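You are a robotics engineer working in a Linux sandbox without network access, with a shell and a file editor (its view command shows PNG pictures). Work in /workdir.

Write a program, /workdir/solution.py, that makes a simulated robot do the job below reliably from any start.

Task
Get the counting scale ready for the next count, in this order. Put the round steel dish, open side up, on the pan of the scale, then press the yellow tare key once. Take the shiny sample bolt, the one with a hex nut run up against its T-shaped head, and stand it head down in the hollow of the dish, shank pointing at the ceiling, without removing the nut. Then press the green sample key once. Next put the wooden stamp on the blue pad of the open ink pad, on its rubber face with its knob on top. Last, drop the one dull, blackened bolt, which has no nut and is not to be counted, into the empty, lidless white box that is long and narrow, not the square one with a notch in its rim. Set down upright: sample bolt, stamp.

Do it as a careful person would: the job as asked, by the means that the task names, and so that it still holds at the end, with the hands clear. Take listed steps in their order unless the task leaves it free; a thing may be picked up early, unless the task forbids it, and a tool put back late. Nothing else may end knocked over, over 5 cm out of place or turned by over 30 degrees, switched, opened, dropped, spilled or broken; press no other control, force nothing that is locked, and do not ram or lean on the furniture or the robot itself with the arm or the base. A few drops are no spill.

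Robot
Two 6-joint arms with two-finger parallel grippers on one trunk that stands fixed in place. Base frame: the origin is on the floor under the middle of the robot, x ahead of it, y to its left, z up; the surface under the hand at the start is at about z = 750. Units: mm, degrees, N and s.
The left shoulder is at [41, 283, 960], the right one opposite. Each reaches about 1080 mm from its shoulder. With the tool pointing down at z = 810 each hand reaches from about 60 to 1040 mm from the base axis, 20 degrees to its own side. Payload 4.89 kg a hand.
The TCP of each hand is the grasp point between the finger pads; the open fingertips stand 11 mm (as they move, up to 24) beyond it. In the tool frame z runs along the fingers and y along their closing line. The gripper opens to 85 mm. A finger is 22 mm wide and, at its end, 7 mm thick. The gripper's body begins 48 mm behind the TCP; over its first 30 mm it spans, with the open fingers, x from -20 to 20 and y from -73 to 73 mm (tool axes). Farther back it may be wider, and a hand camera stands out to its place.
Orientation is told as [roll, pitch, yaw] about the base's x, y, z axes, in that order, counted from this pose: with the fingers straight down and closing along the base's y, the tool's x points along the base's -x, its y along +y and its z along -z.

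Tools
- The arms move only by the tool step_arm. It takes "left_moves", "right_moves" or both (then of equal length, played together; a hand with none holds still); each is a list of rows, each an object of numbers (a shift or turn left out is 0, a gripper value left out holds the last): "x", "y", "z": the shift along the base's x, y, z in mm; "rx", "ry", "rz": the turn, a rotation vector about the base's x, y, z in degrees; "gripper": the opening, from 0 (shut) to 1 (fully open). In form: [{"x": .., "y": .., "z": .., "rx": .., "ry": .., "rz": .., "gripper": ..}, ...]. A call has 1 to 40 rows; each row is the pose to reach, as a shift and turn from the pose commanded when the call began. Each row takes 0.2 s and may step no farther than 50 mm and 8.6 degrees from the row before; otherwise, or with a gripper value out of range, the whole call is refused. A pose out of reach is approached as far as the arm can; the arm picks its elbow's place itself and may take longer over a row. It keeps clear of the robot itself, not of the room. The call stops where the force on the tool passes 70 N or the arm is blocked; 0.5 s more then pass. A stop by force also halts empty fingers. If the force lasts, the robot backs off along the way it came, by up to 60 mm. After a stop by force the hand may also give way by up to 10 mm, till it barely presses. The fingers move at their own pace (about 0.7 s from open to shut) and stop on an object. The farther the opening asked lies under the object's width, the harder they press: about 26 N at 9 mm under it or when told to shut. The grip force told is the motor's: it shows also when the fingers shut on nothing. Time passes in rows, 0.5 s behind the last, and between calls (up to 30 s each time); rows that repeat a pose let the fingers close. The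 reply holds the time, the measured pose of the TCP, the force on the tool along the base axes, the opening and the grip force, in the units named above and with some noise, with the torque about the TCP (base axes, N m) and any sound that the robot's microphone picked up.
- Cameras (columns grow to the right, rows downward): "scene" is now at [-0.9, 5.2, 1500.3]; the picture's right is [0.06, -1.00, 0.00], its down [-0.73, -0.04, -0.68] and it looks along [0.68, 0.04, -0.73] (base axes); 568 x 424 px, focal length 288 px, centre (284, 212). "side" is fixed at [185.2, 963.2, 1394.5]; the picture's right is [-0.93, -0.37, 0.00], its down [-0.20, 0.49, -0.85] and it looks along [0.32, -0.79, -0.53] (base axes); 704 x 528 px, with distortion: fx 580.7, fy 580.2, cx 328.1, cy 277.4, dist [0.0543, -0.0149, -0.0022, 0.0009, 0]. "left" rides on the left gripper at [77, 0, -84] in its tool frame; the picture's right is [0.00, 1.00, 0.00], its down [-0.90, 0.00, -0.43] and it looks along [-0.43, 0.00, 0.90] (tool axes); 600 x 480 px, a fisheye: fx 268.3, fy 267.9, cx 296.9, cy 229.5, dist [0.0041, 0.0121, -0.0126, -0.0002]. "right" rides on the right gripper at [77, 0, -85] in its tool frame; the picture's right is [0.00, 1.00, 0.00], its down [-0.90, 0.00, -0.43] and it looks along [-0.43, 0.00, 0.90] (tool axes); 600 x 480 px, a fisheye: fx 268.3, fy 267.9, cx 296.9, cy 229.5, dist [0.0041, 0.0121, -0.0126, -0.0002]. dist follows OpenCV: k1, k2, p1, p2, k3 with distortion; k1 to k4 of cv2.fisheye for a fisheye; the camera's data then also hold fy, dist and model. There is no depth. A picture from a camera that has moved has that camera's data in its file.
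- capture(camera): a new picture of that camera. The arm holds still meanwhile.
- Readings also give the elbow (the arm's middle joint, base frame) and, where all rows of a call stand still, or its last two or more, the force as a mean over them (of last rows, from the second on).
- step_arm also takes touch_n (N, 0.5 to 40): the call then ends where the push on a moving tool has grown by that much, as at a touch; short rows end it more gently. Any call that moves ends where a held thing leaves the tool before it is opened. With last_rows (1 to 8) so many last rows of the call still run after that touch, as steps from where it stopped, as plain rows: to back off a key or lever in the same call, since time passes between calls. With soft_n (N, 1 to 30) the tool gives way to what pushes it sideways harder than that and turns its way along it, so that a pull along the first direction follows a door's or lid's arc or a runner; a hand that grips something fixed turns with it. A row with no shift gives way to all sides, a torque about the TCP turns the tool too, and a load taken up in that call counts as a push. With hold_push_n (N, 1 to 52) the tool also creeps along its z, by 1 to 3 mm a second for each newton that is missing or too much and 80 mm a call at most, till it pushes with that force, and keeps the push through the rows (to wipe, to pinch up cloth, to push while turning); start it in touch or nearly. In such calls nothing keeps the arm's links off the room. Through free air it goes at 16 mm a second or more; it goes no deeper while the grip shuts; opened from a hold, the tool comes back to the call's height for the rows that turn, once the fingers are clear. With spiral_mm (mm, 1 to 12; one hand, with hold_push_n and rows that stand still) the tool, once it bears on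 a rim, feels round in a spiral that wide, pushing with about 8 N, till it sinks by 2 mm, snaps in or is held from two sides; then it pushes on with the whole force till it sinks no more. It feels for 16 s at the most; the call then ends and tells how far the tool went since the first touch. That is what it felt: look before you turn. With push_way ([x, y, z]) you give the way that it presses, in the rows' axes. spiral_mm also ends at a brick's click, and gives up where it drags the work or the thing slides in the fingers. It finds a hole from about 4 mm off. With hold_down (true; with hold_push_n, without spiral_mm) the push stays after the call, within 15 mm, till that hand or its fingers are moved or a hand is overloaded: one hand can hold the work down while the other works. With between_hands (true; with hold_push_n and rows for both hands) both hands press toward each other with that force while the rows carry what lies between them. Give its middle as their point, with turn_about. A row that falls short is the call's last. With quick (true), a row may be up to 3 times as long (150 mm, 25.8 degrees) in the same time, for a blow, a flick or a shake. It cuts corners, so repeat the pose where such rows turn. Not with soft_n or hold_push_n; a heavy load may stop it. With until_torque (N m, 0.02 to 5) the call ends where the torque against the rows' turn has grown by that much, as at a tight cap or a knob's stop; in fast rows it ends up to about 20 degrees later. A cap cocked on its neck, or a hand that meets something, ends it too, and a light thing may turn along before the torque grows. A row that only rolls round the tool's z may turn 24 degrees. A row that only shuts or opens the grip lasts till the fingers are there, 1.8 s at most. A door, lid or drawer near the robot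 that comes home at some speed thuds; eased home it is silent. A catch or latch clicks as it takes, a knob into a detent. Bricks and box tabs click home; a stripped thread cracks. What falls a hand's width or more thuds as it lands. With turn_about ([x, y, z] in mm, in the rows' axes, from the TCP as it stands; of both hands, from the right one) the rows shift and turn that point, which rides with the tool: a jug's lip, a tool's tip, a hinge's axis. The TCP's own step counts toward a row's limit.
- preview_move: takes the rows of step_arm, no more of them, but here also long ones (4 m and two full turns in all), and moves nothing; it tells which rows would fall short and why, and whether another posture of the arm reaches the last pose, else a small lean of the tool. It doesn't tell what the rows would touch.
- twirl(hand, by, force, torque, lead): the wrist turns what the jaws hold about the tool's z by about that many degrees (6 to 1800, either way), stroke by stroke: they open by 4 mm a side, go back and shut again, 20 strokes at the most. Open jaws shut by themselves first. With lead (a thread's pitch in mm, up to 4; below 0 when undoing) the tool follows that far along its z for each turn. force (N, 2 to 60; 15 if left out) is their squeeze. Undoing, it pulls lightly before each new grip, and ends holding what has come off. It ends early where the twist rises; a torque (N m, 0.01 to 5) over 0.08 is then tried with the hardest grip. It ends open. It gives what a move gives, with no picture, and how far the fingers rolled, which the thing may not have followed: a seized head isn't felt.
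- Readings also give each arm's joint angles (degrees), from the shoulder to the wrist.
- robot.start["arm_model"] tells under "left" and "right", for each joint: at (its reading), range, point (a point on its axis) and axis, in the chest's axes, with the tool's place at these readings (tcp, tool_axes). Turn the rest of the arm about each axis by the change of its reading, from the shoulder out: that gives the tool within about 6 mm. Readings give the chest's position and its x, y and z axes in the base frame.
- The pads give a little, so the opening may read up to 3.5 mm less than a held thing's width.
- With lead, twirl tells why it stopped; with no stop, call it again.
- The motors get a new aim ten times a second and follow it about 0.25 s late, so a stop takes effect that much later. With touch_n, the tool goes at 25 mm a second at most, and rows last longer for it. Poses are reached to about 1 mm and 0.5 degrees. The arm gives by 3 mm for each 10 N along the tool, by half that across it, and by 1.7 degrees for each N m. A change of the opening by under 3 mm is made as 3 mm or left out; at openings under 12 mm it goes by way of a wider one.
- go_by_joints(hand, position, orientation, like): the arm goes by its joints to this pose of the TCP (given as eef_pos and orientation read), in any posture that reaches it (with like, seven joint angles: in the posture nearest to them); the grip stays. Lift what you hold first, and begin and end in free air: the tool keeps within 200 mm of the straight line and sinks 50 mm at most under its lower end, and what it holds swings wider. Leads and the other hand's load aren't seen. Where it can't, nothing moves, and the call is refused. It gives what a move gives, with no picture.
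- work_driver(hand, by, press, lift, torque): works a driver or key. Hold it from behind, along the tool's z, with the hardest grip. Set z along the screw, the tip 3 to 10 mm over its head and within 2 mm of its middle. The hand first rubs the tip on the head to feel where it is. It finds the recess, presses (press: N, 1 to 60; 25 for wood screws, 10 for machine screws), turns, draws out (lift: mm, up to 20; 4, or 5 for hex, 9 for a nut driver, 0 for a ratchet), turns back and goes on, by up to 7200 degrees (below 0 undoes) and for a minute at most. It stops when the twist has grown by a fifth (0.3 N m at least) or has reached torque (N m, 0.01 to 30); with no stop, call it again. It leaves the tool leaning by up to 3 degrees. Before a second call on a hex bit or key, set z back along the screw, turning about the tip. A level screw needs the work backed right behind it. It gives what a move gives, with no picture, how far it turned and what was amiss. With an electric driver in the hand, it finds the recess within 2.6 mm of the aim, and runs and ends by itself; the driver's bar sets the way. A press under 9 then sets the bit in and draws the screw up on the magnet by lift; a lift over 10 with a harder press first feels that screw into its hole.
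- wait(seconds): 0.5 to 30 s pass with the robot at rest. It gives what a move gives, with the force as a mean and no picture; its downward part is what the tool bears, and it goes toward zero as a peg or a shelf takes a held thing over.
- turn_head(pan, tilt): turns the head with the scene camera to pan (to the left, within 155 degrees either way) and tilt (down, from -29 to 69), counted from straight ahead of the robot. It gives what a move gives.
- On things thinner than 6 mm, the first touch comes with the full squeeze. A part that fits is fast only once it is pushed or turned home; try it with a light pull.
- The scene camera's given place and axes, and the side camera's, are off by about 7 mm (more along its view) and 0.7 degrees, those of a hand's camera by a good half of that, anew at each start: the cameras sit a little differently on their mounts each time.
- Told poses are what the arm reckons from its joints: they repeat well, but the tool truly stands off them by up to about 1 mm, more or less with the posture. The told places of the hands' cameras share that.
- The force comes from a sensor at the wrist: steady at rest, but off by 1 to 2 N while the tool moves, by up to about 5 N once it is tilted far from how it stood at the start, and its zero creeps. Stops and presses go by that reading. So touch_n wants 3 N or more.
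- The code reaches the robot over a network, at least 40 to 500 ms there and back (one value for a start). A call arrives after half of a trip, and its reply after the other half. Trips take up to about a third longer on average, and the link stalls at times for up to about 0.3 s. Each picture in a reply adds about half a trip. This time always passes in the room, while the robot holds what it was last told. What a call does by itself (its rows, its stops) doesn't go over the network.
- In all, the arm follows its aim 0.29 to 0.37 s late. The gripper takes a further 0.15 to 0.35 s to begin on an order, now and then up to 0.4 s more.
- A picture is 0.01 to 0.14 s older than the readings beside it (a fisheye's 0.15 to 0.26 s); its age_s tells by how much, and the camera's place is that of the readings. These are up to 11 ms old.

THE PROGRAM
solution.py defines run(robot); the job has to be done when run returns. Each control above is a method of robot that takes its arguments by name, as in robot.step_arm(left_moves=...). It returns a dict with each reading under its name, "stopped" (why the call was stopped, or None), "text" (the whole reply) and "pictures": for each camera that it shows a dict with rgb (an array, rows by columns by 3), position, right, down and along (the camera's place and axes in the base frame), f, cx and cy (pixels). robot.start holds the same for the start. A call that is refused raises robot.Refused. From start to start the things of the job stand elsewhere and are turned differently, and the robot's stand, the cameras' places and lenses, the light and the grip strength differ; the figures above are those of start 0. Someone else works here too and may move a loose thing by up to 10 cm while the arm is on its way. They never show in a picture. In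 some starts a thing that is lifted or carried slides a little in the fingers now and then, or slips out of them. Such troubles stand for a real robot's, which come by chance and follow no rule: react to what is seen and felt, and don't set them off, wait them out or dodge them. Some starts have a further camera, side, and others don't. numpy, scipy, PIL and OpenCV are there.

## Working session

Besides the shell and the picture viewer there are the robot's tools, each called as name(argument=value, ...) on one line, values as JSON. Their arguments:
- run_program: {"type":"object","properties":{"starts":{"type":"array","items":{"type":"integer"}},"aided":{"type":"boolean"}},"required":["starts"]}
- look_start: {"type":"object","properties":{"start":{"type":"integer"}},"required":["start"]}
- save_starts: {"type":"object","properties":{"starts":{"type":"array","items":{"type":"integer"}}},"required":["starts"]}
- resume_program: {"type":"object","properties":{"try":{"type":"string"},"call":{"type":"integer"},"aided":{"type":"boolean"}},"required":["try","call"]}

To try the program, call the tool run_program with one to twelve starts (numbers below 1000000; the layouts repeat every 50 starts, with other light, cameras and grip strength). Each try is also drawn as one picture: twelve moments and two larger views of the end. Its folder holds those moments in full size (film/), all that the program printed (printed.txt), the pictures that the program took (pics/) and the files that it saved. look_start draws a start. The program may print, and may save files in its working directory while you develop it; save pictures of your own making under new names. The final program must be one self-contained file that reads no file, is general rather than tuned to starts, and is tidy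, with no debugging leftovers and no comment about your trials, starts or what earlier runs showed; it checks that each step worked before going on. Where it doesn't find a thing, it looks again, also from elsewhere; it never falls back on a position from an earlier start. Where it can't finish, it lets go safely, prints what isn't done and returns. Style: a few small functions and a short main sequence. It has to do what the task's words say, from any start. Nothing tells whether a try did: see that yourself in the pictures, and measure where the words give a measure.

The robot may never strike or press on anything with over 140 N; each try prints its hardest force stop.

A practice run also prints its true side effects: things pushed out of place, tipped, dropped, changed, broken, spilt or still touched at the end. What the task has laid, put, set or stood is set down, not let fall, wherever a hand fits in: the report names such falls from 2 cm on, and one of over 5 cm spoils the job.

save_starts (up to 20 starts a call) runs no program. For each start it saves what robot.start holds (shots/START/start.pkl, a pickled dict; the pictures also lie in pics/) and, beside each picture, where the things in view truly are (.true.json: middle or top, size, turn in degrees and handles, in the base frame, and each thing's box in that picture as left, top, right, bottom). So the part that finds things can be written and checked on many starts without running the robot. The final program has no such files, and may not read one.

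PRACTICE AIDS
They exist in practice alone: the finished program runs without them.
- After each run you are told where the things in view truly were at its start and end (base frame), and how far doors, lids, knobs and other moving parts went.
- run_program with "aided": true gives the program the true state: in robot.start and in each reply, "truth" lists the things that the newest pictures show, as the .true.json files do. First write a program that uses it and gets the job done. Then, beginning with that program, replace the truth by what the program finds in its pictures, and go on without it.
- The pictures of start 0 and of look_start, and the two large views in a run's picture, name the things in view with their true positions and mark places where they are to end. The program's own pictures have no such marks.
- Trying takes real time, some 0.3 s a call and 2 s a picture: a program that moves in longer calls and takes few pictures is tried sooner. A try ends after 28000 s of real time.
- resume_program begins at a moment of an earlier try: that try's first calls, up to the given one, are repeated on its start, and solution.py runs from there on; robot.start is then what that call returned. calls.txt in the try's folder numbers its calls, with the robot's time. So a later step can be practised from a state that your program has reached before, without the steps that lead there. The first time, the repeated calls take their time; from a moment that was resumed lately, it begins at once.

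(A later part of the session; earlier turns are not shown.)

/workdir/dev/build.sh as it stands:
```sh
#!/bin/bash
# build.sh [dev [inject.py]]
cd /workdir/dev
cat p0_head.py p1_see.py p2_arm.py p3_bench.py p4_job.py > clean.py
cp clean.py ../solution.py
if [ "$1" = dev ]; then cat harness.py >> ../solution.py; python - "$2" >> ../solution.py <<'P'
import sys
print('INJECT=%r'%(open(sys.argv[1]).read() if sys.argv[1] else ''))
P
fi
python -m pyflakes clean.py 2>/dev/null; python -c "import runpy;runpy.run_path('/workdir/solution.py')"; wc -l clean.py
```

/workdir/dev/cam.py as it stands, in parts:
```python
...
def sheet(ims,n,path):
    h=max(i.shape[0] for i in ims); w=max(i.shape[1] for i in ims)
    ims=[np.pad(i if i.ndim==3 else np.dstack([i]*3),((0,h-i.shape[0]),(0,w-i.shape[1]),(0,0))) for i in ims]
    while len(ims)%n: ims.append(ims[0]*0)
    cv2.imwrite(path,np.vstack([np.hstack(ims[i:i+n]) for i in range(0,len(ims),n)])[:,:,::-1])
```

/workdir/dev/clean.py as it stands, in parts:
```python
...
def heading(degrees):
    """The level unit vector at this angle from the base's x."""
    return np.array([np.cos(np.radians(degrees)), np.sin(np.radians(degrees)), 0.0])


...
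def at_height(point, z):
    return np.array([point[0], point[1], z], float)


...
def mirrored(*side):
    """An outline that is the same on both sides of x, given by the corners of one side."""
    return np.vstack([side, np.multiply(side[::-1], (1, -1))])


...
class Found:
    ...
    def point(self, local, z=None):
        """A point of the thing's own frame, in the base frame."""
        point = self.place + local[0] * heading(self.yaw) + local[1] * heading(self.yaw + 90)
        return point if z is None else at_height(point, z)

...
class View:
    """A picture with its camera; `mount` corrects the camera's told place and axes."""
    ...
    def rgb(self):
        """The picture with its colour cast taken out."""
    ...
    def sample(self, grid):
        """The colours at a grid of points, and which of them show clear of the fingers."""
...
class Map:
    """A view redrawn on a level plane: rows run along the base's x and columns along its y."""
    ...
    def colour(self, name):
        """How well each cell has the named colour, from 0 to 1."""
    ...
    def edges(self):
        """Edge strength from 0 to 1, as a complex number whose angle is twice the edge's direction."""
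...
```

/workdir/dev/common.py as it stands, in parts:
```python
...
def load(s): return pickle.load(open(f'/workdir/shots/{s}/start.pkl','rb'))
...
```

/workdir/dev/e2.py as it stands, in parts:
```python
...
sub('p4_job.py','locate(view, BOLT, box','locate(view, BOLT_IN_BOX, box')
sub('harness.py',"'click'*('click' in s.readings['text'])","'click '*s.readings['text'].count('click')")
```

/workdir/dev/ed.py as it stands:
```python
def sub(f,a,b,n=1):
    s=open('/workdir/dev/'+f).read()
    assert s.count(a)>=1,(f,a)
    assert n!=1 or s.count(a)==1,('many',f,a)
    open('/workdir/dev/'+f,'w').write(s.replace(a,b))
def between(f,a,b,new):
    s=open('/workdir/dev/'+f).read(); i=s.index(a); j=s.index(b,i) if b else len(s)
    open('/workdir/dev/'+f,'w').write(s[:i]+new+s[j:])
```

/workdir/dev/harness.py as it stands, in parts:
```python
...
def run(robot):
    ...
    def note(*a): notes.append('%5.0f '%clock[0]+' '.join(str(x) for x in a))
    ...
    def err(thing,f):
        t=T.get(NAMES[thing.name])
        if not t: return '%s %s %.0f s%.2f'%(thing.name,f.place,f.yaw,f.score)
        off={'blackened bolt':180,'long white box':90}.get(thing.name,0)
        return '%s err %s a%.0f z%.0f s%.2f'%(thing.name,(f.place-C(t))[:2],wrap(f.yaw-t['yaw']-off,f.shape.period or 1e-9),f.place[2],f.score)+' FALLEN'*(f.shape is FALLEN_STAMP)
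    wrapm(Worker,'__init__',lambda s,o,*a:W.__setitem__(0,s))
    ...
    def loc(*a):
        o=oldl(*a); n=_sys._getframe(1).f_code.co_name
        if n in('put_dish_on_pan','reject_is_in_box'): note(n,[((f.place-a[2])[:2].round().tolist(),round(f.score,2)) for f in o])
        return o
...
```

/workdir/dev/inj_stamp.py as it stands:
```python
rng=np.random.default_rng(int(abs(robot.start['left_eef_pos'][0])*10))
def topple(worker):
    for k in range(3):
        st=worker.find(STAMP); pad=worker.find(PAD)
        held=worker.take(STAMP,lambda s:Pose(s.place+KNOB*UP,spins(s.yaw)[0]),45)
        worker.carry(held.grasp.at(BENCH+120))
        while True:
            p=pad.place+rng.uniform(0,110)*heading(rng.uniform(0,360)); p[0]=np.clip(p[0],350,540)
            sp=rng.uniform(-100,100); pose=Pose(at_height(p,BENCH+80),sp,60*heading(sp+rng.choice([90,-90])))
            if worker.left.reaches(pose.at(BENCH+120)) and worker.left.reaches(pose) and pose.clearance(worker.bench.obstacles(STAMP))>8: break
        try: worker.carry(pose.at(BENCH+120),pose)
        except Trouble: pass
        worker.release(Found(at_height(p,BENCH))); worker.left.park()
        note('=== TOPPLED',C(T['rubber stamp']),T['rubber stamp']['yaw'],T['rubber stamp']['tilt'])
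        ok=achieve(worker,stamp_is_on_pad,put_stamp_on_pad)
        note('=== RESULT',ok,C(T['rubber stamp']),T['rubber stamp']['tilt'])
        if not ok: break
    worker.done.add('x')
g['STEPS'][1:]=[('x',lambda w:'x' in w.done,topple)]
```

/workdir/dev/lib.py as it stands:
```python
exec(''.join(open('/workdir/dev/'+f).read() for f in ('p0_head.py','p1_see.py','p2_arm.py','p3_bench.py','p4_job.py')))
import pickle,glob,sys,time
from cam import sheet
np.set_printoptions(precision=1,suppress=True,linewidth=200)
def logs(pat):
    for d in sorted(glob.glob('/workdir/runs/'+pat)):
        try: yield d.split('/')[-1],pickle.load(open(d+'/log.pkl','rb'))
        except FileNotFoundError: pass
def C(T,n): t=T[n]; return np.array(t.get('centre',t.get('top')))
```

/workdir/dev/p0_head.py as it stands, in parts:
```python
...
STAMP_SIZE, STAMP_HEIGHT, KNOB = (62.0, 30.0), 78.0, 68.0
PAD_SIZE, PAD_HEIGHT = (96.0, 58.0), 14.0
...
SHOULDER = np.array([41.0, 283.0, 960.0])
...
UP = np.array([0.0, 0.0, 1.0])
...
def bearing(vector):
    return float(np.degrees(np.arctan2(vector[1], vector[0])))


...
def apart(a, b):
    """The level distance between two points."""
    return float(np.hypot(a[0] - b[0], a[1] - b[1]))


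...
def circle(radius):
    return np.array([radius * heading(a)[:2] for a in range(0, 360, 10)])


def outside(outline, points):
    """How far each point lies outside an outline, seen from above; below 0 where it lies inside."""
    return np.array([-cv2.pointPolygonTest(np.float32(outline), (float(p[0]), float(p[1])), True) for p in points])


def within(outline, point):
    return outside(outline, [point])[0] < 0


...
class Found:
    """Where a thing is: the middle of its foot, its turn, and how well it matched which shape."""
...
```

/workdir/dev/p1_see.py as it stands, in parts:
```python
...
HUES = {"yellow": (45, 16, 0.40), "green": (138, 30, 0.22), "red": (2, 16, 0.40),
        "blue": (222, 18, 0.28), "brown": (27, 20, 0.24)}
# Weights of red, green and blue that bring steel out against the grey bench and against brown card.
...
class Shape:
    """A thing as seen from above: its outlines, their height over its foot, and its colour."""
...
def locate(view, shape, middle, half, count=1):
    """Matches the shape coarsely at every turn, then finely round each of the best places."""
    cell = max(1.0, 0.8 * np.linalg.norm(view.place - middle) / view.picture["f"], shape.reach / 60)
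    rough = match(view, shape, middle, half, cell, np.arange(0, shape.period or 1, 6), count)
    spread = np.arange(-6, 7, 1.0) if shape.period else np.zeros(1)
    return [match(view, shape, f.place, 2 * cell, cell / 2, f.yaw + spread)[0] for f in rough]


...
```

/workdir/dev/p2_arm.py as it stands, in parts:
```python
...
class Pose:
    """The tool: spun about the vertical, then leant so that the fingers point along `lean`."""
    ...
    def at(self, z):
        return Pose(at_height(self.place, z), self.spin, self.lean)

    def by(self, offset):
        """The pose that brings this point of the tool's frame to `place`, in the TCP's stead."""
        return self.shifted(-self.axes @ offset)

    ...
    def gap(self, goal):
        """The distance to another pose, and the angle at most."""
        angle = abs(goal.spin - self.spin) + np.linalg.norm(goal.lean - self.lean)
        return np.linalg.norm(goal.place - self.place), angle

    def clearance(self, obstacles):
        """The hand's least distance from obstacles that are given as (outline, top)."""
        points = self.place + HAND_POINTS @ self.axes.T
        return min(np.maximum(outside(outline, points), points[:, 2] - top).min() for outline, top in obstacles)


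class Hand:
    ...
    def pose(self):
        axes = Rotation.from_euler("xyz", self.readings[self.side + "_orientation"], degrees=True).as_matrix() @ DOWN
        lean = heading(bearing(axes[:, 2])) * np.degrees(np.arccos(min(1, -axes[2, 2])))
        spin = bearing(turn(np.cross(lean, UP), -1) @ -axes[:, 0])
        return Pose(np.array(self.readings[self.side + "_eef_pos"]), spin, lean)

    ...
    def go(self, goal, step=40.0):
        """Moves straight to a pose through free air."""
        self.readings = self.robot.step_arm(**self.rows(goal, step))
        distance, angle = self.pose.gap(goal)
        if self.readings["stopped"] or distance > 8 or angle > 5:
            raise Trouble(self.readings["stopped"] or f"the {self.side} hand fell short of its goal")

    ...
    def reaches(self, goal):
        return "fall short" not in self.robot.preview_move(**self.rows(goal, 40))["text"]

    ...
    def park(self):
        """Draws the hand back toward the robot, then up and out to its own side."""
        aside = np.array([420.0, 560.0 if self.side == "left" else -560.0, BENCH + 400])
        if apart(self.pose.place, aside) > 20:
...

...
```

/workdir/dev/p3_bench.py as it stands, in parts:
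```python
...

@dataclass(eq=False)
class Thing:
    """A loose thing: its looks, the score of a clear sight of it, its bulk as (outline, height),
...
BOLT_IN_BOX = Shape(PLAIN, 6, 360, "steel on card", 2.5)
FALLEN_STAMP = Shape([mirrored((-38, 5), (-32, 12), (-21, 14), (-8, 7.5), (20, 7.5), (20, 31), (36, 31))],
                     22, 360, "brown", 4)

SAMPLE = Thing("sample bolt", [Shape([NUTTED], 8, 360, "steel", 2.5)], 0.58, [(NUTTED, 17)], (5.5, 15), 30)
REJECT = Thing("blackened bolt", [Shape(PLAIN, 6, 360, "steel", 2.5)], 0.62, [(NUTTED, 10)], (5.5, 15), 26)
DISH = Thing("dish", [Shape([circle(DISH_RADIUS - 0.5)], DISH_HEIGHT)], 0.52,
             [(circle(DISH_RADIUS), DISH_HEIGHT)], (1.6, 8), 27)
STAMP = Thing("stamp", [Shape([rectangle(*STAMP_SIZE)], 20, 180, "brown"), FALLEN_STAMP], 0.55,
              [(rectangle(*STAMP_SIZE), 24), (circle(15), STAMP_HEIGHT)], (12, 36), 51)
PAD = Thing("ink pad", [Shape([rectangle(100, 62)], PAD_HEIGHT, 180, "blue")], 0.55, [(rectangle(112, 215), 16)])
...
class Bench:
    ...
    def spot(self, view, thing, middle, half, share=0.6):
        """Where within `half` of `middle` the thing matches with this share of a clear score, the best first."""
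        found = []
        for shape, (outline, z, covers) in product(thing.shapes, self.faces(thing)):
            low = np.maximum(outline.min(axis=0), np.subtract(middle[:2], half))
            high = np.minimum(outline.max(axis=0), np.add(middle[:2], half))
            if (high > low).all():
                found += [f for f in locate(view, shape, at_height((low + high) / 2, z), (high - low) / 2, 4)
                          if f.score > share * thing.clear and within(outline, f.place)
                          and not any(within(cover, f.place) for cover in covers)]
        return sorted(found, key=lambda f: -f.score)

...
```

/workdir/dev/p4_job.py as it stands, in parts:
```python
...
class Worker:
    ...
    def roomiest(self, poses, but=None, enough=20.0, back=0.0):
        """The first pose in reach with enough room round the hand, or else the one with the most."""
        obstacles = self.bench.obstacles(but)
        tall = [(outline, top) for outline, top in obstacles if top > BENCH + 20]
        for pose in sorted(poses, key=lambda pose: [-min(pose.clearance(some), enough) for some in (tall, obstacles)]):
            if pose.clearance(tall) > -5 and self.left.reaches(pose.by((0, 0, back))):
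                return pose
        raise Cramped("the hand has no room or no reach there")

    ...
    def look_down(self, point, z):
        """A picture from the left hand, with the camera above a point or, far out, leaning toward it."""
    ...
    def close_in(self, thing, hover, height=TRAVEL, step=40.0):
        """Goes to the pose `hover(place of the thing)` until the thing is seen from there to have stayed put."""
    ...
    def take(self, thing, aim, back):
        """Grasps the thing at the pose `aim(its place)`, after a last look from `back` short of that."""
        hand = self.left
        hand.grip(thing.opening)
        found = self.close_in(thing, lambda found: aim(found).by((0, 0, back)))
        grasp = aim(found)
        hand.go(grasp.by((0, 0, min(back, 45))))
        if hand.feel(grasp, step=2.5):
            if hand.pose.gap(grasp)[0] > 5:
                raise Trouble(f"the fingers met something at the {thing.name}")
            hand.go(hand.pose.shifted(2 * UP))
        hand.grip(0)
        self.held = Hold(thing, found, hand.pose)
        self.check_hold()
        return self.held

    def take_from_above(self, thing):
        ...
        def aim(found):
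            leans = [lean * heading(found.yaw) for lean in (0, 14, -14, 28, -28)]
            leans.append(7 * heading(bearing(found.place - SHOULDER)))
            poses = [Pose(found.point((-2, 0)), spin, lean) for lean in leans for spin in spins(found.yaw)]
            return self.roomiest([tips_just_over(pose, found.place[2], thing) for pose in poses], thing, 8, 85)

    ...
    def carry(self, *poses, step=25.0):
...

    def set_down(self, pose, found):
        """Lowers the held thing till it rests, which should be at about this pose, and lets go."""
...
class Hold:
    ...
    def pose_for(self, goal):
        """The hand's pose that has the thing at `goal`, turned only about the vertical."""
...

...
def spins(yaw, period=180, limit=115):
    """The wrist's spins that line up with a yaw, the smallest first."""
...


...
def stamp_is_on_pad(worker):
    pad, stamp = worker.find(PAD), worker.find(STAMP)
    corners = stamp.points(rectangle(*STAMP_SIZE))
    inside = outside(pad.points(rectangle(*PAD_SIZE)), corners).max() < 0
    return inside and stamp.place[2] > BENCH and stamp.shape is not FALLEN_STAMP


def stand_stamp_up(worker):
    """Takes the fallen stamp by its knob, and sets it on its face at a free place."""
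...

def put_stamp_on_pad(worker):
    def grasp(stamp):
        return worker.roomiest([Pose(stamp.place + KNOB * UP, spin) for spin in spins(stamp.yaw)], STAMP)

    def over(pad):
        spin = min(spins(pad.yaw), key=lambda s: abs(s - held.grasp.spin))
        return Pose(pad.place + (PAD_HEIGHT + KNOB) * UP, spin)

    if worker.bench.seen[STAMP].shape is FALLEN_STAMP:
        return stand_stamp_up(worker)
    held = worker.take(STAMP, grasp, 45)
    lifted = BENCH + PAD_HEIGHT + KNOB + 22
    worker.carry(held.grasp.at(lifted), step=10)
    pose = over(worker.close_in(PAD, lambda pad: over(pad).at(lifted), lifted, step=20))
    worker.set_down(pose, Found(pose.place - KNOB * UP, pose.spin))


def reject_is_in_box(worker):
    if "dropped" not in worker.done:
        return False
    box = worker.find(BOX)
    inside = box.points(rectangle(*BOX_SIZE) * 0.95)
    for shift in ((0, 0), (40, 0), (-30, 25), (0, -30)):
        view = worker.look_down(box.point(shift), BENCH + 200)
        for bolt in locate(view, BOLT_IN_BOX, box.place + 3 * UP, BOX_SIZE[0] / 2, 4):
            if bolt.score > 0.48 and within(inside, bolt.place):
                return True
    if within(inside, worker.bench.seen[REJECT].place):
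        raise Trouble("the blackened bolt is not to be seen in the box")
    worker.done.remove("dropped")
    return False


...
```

View /workdir/dev/m0.png

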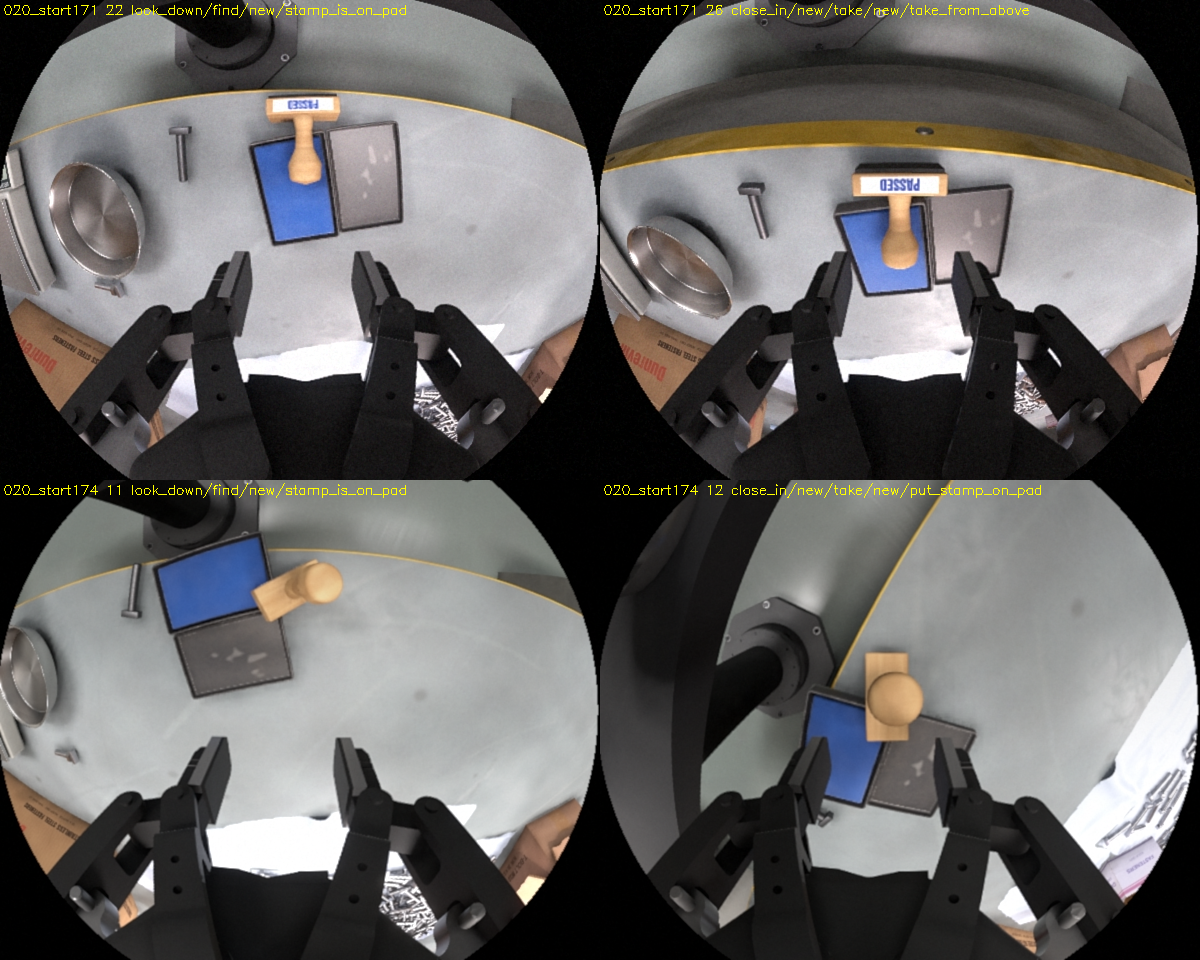

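```bash
cd /workdir/dev; cat > inj_reach.py <<'E'
import re
def survey(worker):
    h=worker.left; worker.right.park()
    for y in range(50,620,55):
        h.go(Pose(np.array([400.,y,950])))
        for z in (775,830,870):
            s='y%d z%d '%(y,z)
            for x in (280,300,320,340):
                s+=' x%d:'%x+''.join('.' if h.reaches(Pose(np.array([x,y,z],float),sp)) else 'X' for sp in (-110,-60,0,60,110))
            s+='  lean12 x280:'+''.join('.' if h.reaches(Pose(np.array([280,y,z],float),sp,12*heading(180))) else 'X' for sp in (-110,0,110))
            note('SURVEY',s)
    worker.done.add('x')
g['STEPS'][:]=[('x',lambda w:'x' in w.done,survey)]
E
./build.sh dev inj_reach.py; python - <<'E'
import json,glob,numpy as np
rows={}
for f in glob.glob('/workdir/shots/*/pics/*scene.true.json')+glob.glob('/workdir/shots/*/*scene.true.json'):
    s=int(f.split('/')[3])%50; d=json.load(open(f)); d=d if isinstance(d,list) else d.get('things',d)
    for t in d:
        if t['name'] in('rubber stamp','ink pad','blackened t-bolt','steel parts dish'):
            p=t.get('top',t.get('centre',t.get('middle')))
            if t['name']=='ink pad' and 'top' not in t: continue
            if p[0]<345: rows[(t['name'],s)]=(p[:2],t.get('yaw'))
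for k in sorted(rows): print(k,rows[k])
E
```

```text
1019 clean.py
('blackened t-bolt', 2) ([341.0, 229.0], -67.0)
('blackened t-bolt', 11) ([324.0, 240.0], -11.0)
('blackened t-bolt', 21) ([338.0, 117.0], -2.0)
('blackened t-bolt', 24) ([306.0, 198.0], 167.0)
('ink pad', 1) ([342.0, 185.0], 6.0)
('ink pad', 3) ([309.0, 280.0], -82.0)
('ink pad', 12) ([328.0, 193.0], -71.0)
('ink pad', 17) ([321.0, 253.0], -121.0)
('ink pad', 20) ([317.0, 435.0], -62.0)
('ink pad', 24) ([310.0, 288.0], -78.0)
('ink pad', 31) ([341.0, 346.0], -2.0)
('ink pad', 34) ([334.0, 317.0], -144.0)
('ink pad', 38) ([342.0, 368.0], 10.0)
('steel parts dish', 0) ([341.0, 7.0], -87.0)
('steel parts dish', 8) ([343.0, -29.0], -93.0)
('steel parts dish', 13) ([340.0, 59.0], -90.0)
('steel parts dish', 34) ([340.0, 83.0], 8.0)
('steel parts dish', 35) ([333.0, -14.0], -90.0)
('steel parts dish', 38) ([344.0, 122.0], 0.0)
```

run_program(starts=[176], aided=true)

```text
start 176: the program ran to its end; ended at 150 s after 774 calls; force stops 0; side effects: none; picture: runs/021_start176/film.png
truly, at the start (base frame, mm): steel parts dish middle [359.0, 63.0, 771.0], turned 2.0 degrees; scale pan top [435.0, -250.0, 812.0], turned -90.0 degrees; tare key middle [321.0, -274.0, 789.0], slid to -0.0 (shut 0.0, open 2.0); sample bolt middle [520.0, 2.0, 757.0], turned 90.0 degrees; dish top [359.0, 63.0, 764.0], turned 2.0 degrees; sample key middle [321.0, -300.0, 789.0], slid to -0.0 (shut 0.0, open 2.0); rubber stamp middle [426.0, 511.0, 789.0], turned -19.0 degrees; ink pad top [416.0, 300.0, 764.0], turned 55.0 degrees; blackened t-bolt middle [482.0, 157.0, 755.0], turned 75.0 degrees; oblong lidless box middle [987.0, 226.0, 800.0], turned -139.0 degrees; shipping carton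 near flap middle [742.0, -190.0, 1113.0], turned to -0.0 degrees (shut 0.0, open 150.0); scale pan middle [435.0, -250.0, 808.0], turned -90.0 degrees; shipping carton right flap middle [858.0, -324.0, 1119.0], turned to -0.0 degrees (shut 0.0, open 150.0); counting scale middle [405.0, -250.0, 777.0], turned -90.0 degrees; shipping carton left flap middle [915.0, -149.0, 1119.0], turned to -0.0 degrees (shut 0.0, open 150.0); free end of the plastic sheet middle [754.0, 289.0, 752.0], its own corners [[609.0, 662.0, 750.0], [707.0, 83.0, 751.0], [981.0, 34.0, 750.0], [748.0, 642.0, 751.0]], 100% lying open
truly, at the end (base frame, mm): steel parts dish middle [359.0, 63.0, 771.0], turned 2.0 degrees; scale pan top [435.0, -250.0, 812.0], turned -90.0 degrees; tare key middle [321.0, -274.0, 789.0], slid to -0.0 (shut 0.0, open 2.0); sample bolt middle [520.0, 2.0, 757.0], turned 90.0 degrees; dish top [359.0, 63.0, 764.0], turned 2.0 degrees; sample key middle [321.0, -300.0, 789.0], slid to -0.0 (shut 0.0, open 2.0); rubber stamp middle [426.0, 511.0, 789.0], turned -19.0 degrees; ink pad top [416.0, 300.0, 764.0], turned 55.0 degrees; blackened t-bolt middle [482.0, 157.0, 755.0], turned 75.0 degrees; oblong lidless box middle [987.0, 226.0, 800.0], turned -139.0 degrees; part-filled box left dust flap middle [426.0, -789.0, 865.0], turned to 120.0 degrees (shut 0.0, open 120.0); reject bin middle [410.0, -640.0, 812.0], turned -90.0 degrees; part-filled box lid middle [573.0, -863.0, 948.0], turned to 112.0 degrees (shut 0.0, open 112.0); bore gauge middle [350.0, -450.0, 778.0], turned -90.0 degrees; power key middle [321.0, -353.0, 789.0], slid to -0.0 (shut 0.0, open 2.0); clear key middle [321.0, -327.0, 789.0], slid to -0.0 (shut 0.0, open 2.0)
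truly, parts that move: tare key slides from 0 (shut) to 2 (open) mm: -0 at the start, -0 to -0 on the way, -0 at the end; sample key slides from 0 (shut) to 2 (open) mm: -0 at the start, -0 to -0 on the way, -0 at the end; shipping carton near flap turns from 0 (shut) to 150 (open) degrees: -0 at the start, -0 to -0 on the way, -0 at the end; shipping carton right flap turns from 0 (shut) to 150 (open) degrees: -0 at the start, -0 to -0 on the way, -0 at the end; shipping carton left flap turns from 0 (shut) to 150 (open) degrees: -0 at the start, -0 to -0 on the way, -0 at the end; clear key slides from 0 (shut) to 2 (open) mm: -0 at the start, -0 to -0 on the way, -0 at the end; power key slides from 0 (shut) to 2 (open) mm: -0 at the start, -0 to -0 on the way, -0 at the end; part-filled box left dust flap turns from 0 (shut) to 120 (open) degrees: 120 at the start, 120 to 120 on the way, 120 at the end
All steps are done.
```

```bash
cd /workdir/runs; grep SURVEY 021*/notes.txt | cut -c14-
```

```text
y50 z775  x280:..... x300:..... x320:..... x340:.....  lean12 x280:...
y50 z830  x280:..... x300:..... x320:..... x340:.....  lean12 x280:...
y50 z870  x280:..... x300:..... x320:..... x340:.....  lean12 x280:...
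y105 z775  x280:..... x300:..... x320:..... x340:.....  lean12 x280:...
y105 z830  x280:..... x300:..... x320:..... x340:.....  lean12 x280:...
y105 z870  x280:..... x300:..... x320:..... x340:.....  lean12 x280:...
y160 z775  x280:..... x300:..... x320:..... x340:.....  lean12 x280:...
y160 z830  x280:..... x300:..... x320:..... x340:.....  lean12 x280:...
y160 z870  x280:..... x300:..... x320:..... x340:.....  lean12 x280:...
y215 z775  x280:..... x300:..... x320:..... x340:.....  lean12 x280:...
y215 z830  x280:..... x300:..... x320:..... x340:.....  lean12 x280:...
y215 z870  x280:..... x300:..... x320:..... x340:.....  lean12 x280:...
y270 z775  x280:XXXXX x300:..... x320:..... x340:.....  lean12 x280:...
y270 z830  x280:..... x300:..... x320:..... x340:.....  lean12 x280:...
y270 z870  x280:..... x300:..... x320:..... x340:.....  lean12 x280:...
y325 z775  x280:XXXXX x300:XXXXX x320:..... x340:.....  lean12 x280:...
y325 z830  x280:XX... x300:..... x320:..... x340:.....  lean12 x280:...
y325 z870  x280:..... x300:..... x320:..... x340:.....  lean12 x280:...
y380 z775  x280:XXXXX x300:XXXXX x320:XXXXX x340:.....  lean12 x280:...
y380 z830  x280:XXXXX x300:..... x320:..... x340:.....  lean12 x280:...
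y380 z870  x280:..... x300:..... x320:..... x340:.....  lean12 x280:...
y435 z775  x280:XXXXX x300:XXXXX x320:XXXXX x340:.....  lean12 x280:...
y435 z830  x280:XXXXX x300:XXXXX x320:..... x340:.....  lean12 x280:...
y435 z870  x280:...X. x300:..... x320:..... x340:.....  lean12 x280:...
y490 z775  x280:XXXXX x300:XXXXX x320:XXX.. x340:.....  lean12 x280:...
y490 z830  x280:XXXXX x300:..... x320:..... x340:.....  lean12 x280:...
y490 z870  x280:..... x300:..... x320:..... x340:.....  lean12 x280:...
y545 z775  x280:XXXXX x300:XX... x320:..... x340:.....  lean12 x280:...
y545 z830  x280:..... x300:..... x320:..... x340:.....  lean12 x280:...
y545 z870  x280:..... x300:..... x320:..... x340:.....  lean12 x280:...
y600 z775  x280:X.... x300:..... x320:..... x340:.....  lean12 x280:...
y600 z830  x280:..... x300:..... x320:..... x340:.....  lean12 x280:...
y600 z870  x280:..... x300:..... x320:..... x340:.....  lean12 x280:...
```

```bash
cd /workdir/dev; cat > t1.py <<'E'
from lib import *
ims=[]
for r,ids in (('018_start156',(28,)),('018_start168',(28,)),('018_start164',(30,)),('020_start171',(11,)),('020_start174',(11,))):
    run,log=next(logs(r))
    for i in ids:
        nm,p,mm,T=log[i]; v=View(p,mm); m=Map(v,at_height(C(T,'rubber stamp'),784),60,0.4)
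        hsv=cv2.cvtColor(m.rgb,cv2.COLOR_RGB2HSV); print(r,hsv[150,150],hsv[150,110],hsv[110,150],p['rgb'][180,300],v.rgb[180,300])
        g=lambda a:np.uint8(np.dstack([np.clip(a,0,1)*255]*3))
        ims+=[np.vstack([np.uint8(np.clip(m.rgb,0,255)),g(m.colour('brown')),g(np.abs(m.edges()))])]
sheet(ims,5,'m0.png')
E
python t1.py
```

```text
018_start156 [ 46.4   0.2 268.2] [ 30.4   0.4 262.3] [ 43.9   0.3 270.7] [132 130 139] [140.1 131.4 130.4]
018_start168 [ 55.7   0.2 256.5] [ 56.3   0.2 256.5] [ 33.5   0.4 256. ] [151 143 141] [151.9 142.8 140.4]
018_start164 [ 57.4   0.2 256.6] [ 30.3   0.5 225.4] [ 31.1   0.4 247.2] [145 138 139] [146.1 137.8 138.2]
020_start171 [ 29.5   0.4 220.3] [245.7   0.1  27.9] [ 30.8   0.4 231.1] [ 66 108 195] [ 66.1 109.2 193.2]
020_start174 [ 29.6   0.5 186.4] [ 30.7   0.5 166.8] [ 30.5   0.5 160.6] [159 162 162] [160.1 161.  162. ]
```

View /workdir/dev/m0.png

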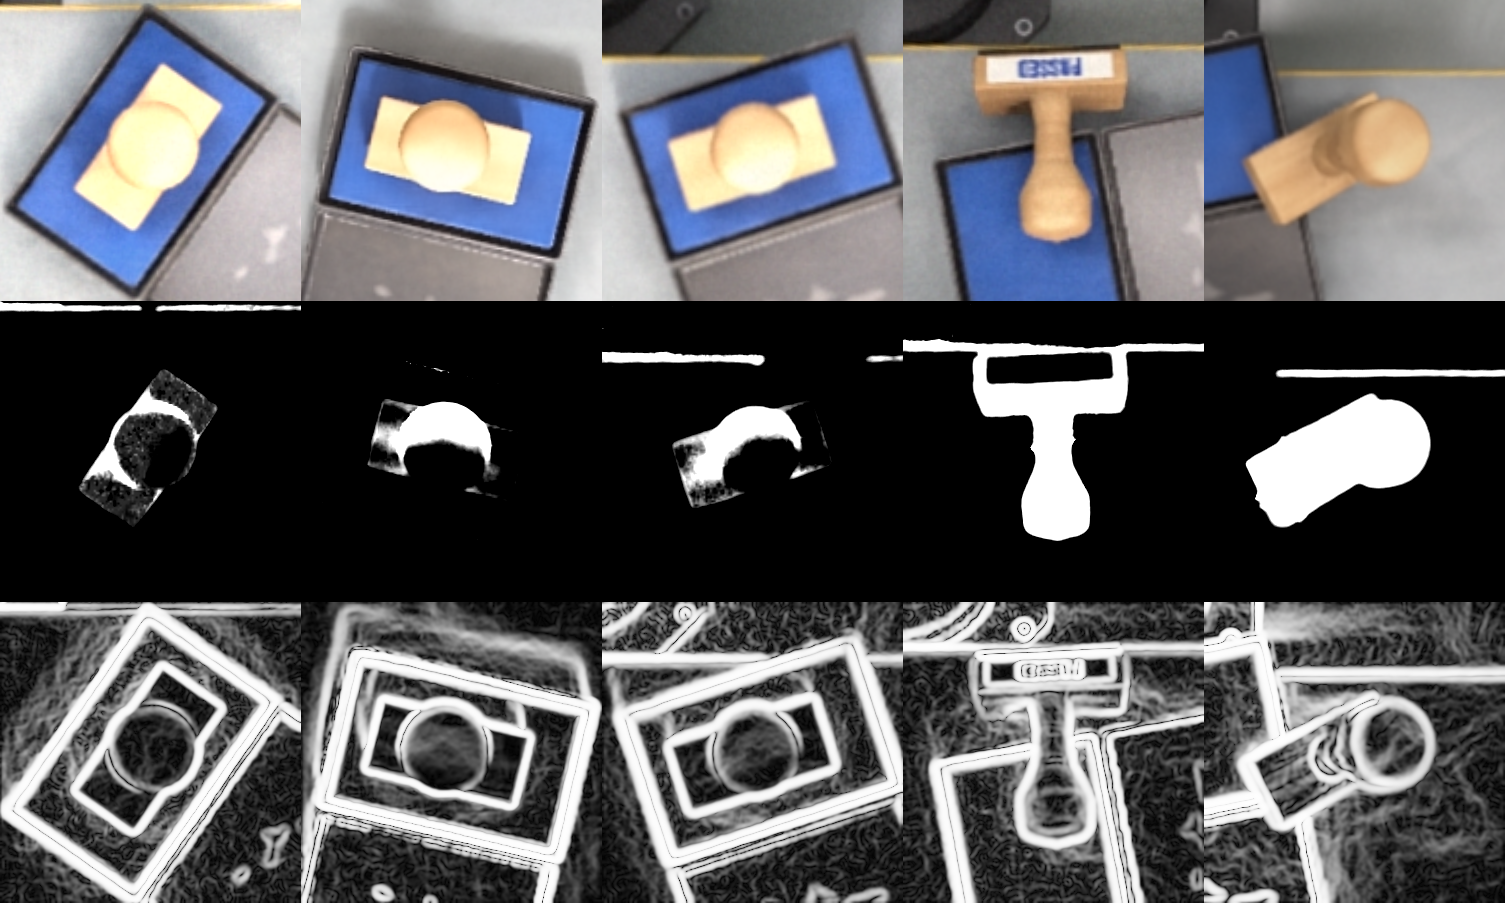

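```bash
cd /workdir/dev; cat > e1.py <<'E'
from ed import *
sub('p1_see.py','"brown": (27, 20, 0.24)}','"brown": (27, 20, 0.24), "wood": (40, 30, 0.14)}')
sub('p3_bench.py','22, 360, "brown", 4)','22, 360, "wood", 4)')
sub('p3_bench.py','20, 180, "brown"), FALLEN_STAMP], 0.55','20, 180, "wood"), FALLEN_STAMP], 0.6')
sub('p3_bench.py','FALLEN_STAMP = ','STAMP_KNOB = Shape([circle(14.5)], KNOB - 6)\nFALLEN_STAMP = ')
sub('p3_bench.py','''and within(outline, f.place)
                          and not any(within(cover, f.place) for cover in covers)]''','''and within(outline, f.place, 3)
                          and not any(within(cover, f.place, -3) for cover in covers)]''')
sub('p0_head.py','''def within(outline, point):
    return outside(outline, [point])[0] < 0''','''def within(outline, point, margin=0.0):
    return outside(outline, [point])[0] < margin''')
sub('p4_job.py','''            if pose.clearance(tall) > -5 and self.left.reaches(pose.by((0, 0, back))):''','''            if pose.clearance(tall) > -5 and all(self.left.reaches(pose.by((0, 0, z))) for z in {0, back}):''')
sub('p4_job.py','''            leans.append(7 * heading(bearing(found.place - SHOULDER)))
''','''            leans += [lean * heading(bearing(found.place - SHOULDER)) for lean in (8, -8)]
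''')
sub('p4_job.py','if hand.pose.gap(grasp)[0] > 5:','if hand.pose.gap(grasp)[0] > (5 if thing is DISH else PAD_HEIGHT + 6):')
between('p4_job.py','def put_stamp_on_pad','def reject_is_in_box','''def put_stamp_on_pad(worker):
    """Carries the stamp by its knob; close to the trunk the hand has to lean a little."""
    seen = worker.bench.seen[STAMP]
    if seen.shape is FALLEN_STAMP:
        return stand_stamp_up(worker)
    knob = locate(worker.look_down(seen.place, seen.place[2] + 170), STAMP_KNOB, seen.place, 30)[0]
    leans = [np.zeros(3), 6 * heading(180)]

    def aim(stamp):
        place = stamp.place + (knob.place - seen.place) * (knob.score > 0.45) + KNOB * UP
        return worker.roomiest([Pose(place, spin, lean) for lean in leans for spin in spins(stamp.yaw)], STAMP, back=45)

    def over(pad):
        yaws = spins(pad.yaw)
        poses = [held.pose_for(Found(pad.place + PAD_HEIGHT * UP, held.lay.yaw + yaw - held.grasp.spin)) for yaw in yaws]
        return worker.roomiest([Pose(pose.place, pose.spin, lean) for lean in leans for pose in poses], STAMP)

    held = worker.take(STAMP, aim, 45)
    lifted = held.grasp.place[2] + PAD_HEIGHT + 22
    worker.carry(held.grasp.at(lifted), step=10)
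    pad = worker.close_in(PAD, lambda pad: over(pad).at(lifted), lifted, step=20)
    worker.set_down(over(pad), Found(pad.place + PAD_HEIGHT * UP, pad.yaw))


''')
sub('harness.py',"n in('put_dish_on_pan',","n in('put_stamp_on_pad',")
E
python e1.py; cat > t1.py <<'E'
from lib import *
import collections
R=collections.defaultdict(list)
for pat in ('013*','018*','019*','020*'):
  for run,log in logs(pat):
    for i,(nm,p,m,T) in enumerate(log):
        if nm.startswith('look_down/find') and 'rubber stamp' in T:
            c=C(T,'rubber stamp'); v=View(p,m); t=T['rubber stamp']['tilt']
            if apart(v.place,c)>30 or (run.endswith('165') and i>64) or c[2]<700: continue
            z=764 if c[2]>798 else 750
            o=[locate(v,s,at_height(c,z),45)[0] for s in STAMP.shapes+[STAMP_KNOB]]
            R[min(t,1) if t<3 else t].append([x.score for x in o]+[apart(o[2].place,c)])
np.set_printoptions(precision=2)
for t in sorted(R): a=np.array(R[t]); print(t,len(a),a.min(0),a.max(0))
E
python t1.py
```

```text
0 142 [0.72 0.3  0.53 0.  ] [0.93 0.39 0.76 3.04]
1 2 [0.74 0.36 0.63 1.5 ] [0.8  0.43 0.7  3.  ]
5 5 [0.86 0.34 0.65 3.16] [0.88 0.37 0.71 4.72]
6 2 [0.77 0.34 0.76 1.8 ] [0.9  0.35 0.81 5.22]
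11 1 [0.67 0.38 0.75 7.07] [0.67 0.38 0.75 7.07]
21 2 [ 0.71  0.41  0.76 10.92] [ 0.76  0.42  0.79 11.88]
22 2 [ 0.68  0.42  0.75 12.65] [ 0.75  0.43  0.78 12.75]
72 6 [ 0.54  0.59  0.61 15.53] [ 0.58  0.68  0.68 20.  ]
73 7 [ 0.53  0.6   0.57 16.03] [ 0.56  0.68  0.63 20.02]
96 2 [ 0.56  0.84  0.38 23.96] [ 0.56  0.85  0.39 46.63]
102 6 [ 0.45  0.82  0.29 46.69] [ 0.46  0.88  0.36 49.62]
109 11 [ 0.54  0.55  0.36 18.34] [ 0.59  0.61  0.46 23.32]
```

```bash
cd /workdir/dev; cat > t1.py <<'E'
from lib import *
run,log=next(logs('019_start174'))
ims=[]
H=[(-38, 5), (-32, 12), (-21, 14), (-8, 7.5)]
S=[Shape([mirrored(*H,(a,7.5),(a,w),(b,w))],22,360,'wood',4) for a,b,w in ((20,36,31),(10,28,18),(12,30,18),(8,26,18),(10,32,18))]
for i,(nm,p,m,T) in enumerate(log):
    if nm.startswith('look_down/find') and T['rubber stamp']['tilt']==109:
        c=C(T,'rubber stamp'); v=View(p,m)
        if apart(v.place,c)>50: continue
        o=[locate(v,s,at_height(c,750),45)[0] for s in S]; print(i,' '.join('%.2f'%x.score for x in o),o[0].place-c,o[1].place-c)
        if len(ims)<3:
            f=Found(at_height(c,772),o[0].yaw)
            grid=[[f.point((x,y)) for y in np.arange(-30,30,.2)] for x in np.arange(-50,50,.2)]
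            im=np.uint8(np.clip(v.sample(grid)[0],0,255)).copy()
            for k in range(-50,51,10):
                cv2.line(im,(0,int((k+50)*5)),(500,int((k+50)*5)),(255,0,0) if k==0 else (0,160,0),1); cv2.line(im,(int((k+30)*5),0),(int((k+30)*5),550),(255,0,0) if k==0 else (0,160,0),1)
            ims.append(im)
sheet(ims,3,'m0.png')
E
python t1.py
```

```text
14 0.61 0.84 0.89 0.79 0.82 [  2.    1.5 -23. ] [ -3.   -4.5 -23. ]
53 0.58 0.83 0.88 0.78 0.80 [ -1.    2.5 -23. ] [  2.   -4.5 -23. ]
57 0.56 0.85 0.88 0.80 0.79 [ -1.5   3.  -23. ] [  1.5  -4.  -23. ]
61 0.55 0.85 0.89 0.79 0.80 [ -1.5   2.5 -23. ] [  2.  -4. -23.]
65 0.55 0.85 0.88 0.80 0.79 [ -1.5   3.  -23. ] [  1.5  -4.  -23. ]
66 0.57 0.84 0.88 0.78 0.79 [ -1.    2.5 -23. ] [  1.5  -4.5 -23. ]
70 0.55 0.86 0.89 0.80 0.79 [ -2.    3.5 -23. ] [  1.5  -3.5 -23. ]
74 0.55 0.85 0.88 0.79 0.79 [ -2.    2.5 -23. ] [  1.5  -4.  -23. ]
78 0.56 0.85 0.88 0.79 0.79 [ -1.5   3.  -23. ] [  1.5  -4.  -23. ]
82 0.55 0.85 0.88 0.79 0.80 [ -2.   3. -23.] [  1.5  -4.  -23. ]
83 0.57 0.82 0.87 0.77 0.79 [ -1.   2. -23.] [  1.5  -4.5 -23. ]
```

View /workdir/dev/m0.png

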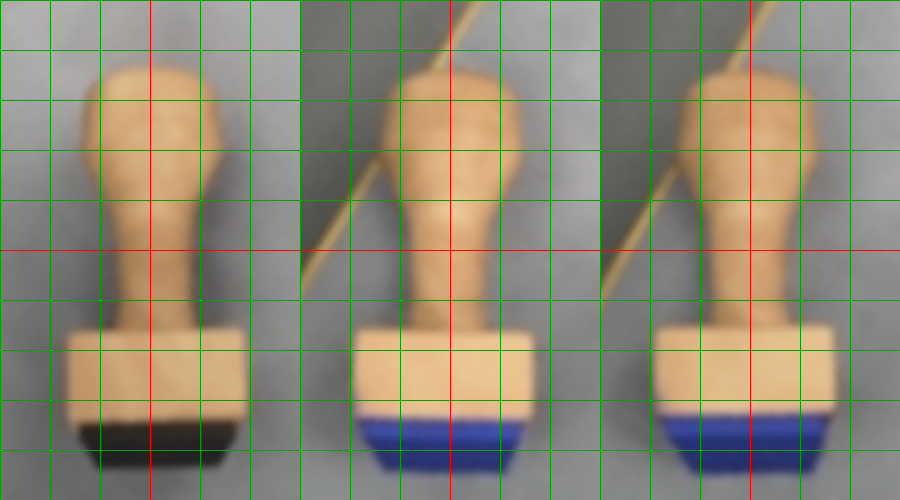

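```bash
cd /workdir/dev; cat > e1.py <<'E'
from ed import *
between('p3_bench.py','FALLEN_STAMP = ','SAMPLE = Thing','''HANDLE = [(-38, 5), (-32, 12), (-21, 14), (-8, 7.5)]
FALLEN_STAMP = [Shape([mirrored(*HANDLE, (neck, 7.5), (neck, half), (neck + 17, half))], 22, 360, "wood", 4)
                for neck, half in ((20, 31), (12, 18))]

''')
sub('p3_bench.py','FALLEN_STAMP], 0.6,','*FALLEN_STAMP], 0.62,')
sub('p1_see.py','@dataclass\nclass Shape','@dataclass(eq=False)\nclass Shape')
sub('p4_job.py','stamp.shape is not FALLEN_STAMP','stamp.shape not in FALLEN_STAMP')
sub('p4_job.py','seen.shape is FALLEN_STAMP','seen.shape in FALLEN_STAMP')
sub('harness.py','f.shape is FALLEN_STAMP','f.shape in FALLEN_STAMP')
sub('inj_stamp.py','p[0]=np.clip(p[0],350,540)','p[0]=np.clip(p[0],worker.bench.scale.place[0]+70,540)')
E
python e1.py; cat > t1.py <<'E'
from lib import *
import collections
R=collections.defaultdict(list)
for pat in ('018*','019*','020*'):
  for run,log in logs(pat):
    for i,(nm,p,m,T) in enumerate(log):
        if nm.startswith('look_down/find') and 'rubber stamp' in T:
            c=C(T,'rubber stamp'); v=View(p,m); t=T['rubber stamp']['tilt']
            if apart(v.place,c)>60 or (run.endswith('165') and i>64) or c[2]<700: continue
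            z=764 if c[2]>798 else 750
            o=[locate(v,s,at_height(c,z),45)[0].score for s in STAMP.shapes]
            R[min(t,1) if t<3 else t].append(o+[o[0]-max(o[1:])])
np.set_printoptions(precision=2)
for t in sorted(R): a=np.array(R[t]); print(t,len(a),a.min(0),a.max(0))
E
python t1.py; ./build.sh dev inj_stamp.py
```

```text
0 101 [0.72 0.3  0.4  0.23] [0.92 0.39 0.56 0.44]
1 3 [0.74 0.36 0.44 0.25] [0.8  0.42 0.55 0.3 ]
5 8 [0.85 0.32 0.49 0.32] [0.88 0.37 0.55 0.38]
6 2 [0.77 0.32 0.47 0.27] [0.9  0.34 0.5  0.42]
11 3 [0.67 0.38 0.38 0.29] [0.74 0.43 0.45 0.3 ]
21 2 [0.71 0.4  0.47 0.24] [0.76 0.41 0.5  0.26]
22 2 [0.68 0.41 0.46 0.21] [0.75 0.42 0.48 0.27]
72 10 [ 0.52  0.61  0.64 -0.16] [ 0.58  0.68  0.66 -0.06]
73 12 [ 0.51  0.62  0.63 -0.17] [ 0.56  0.68  0.65 -0.07]
96 2 [ 0.56  0.84  0.51 -0.28] [ 0.56  0.85  0.51 -0.28]
102 12 [ 0.45  0.75  0.6  -0.41] [ 0.53  0.87  0.68 -0.23]
109 11 [ 0.54  0.55  0.86 -0.33] [ 0.59  0.61  0.88 -0.29]
1028 clean.py
```

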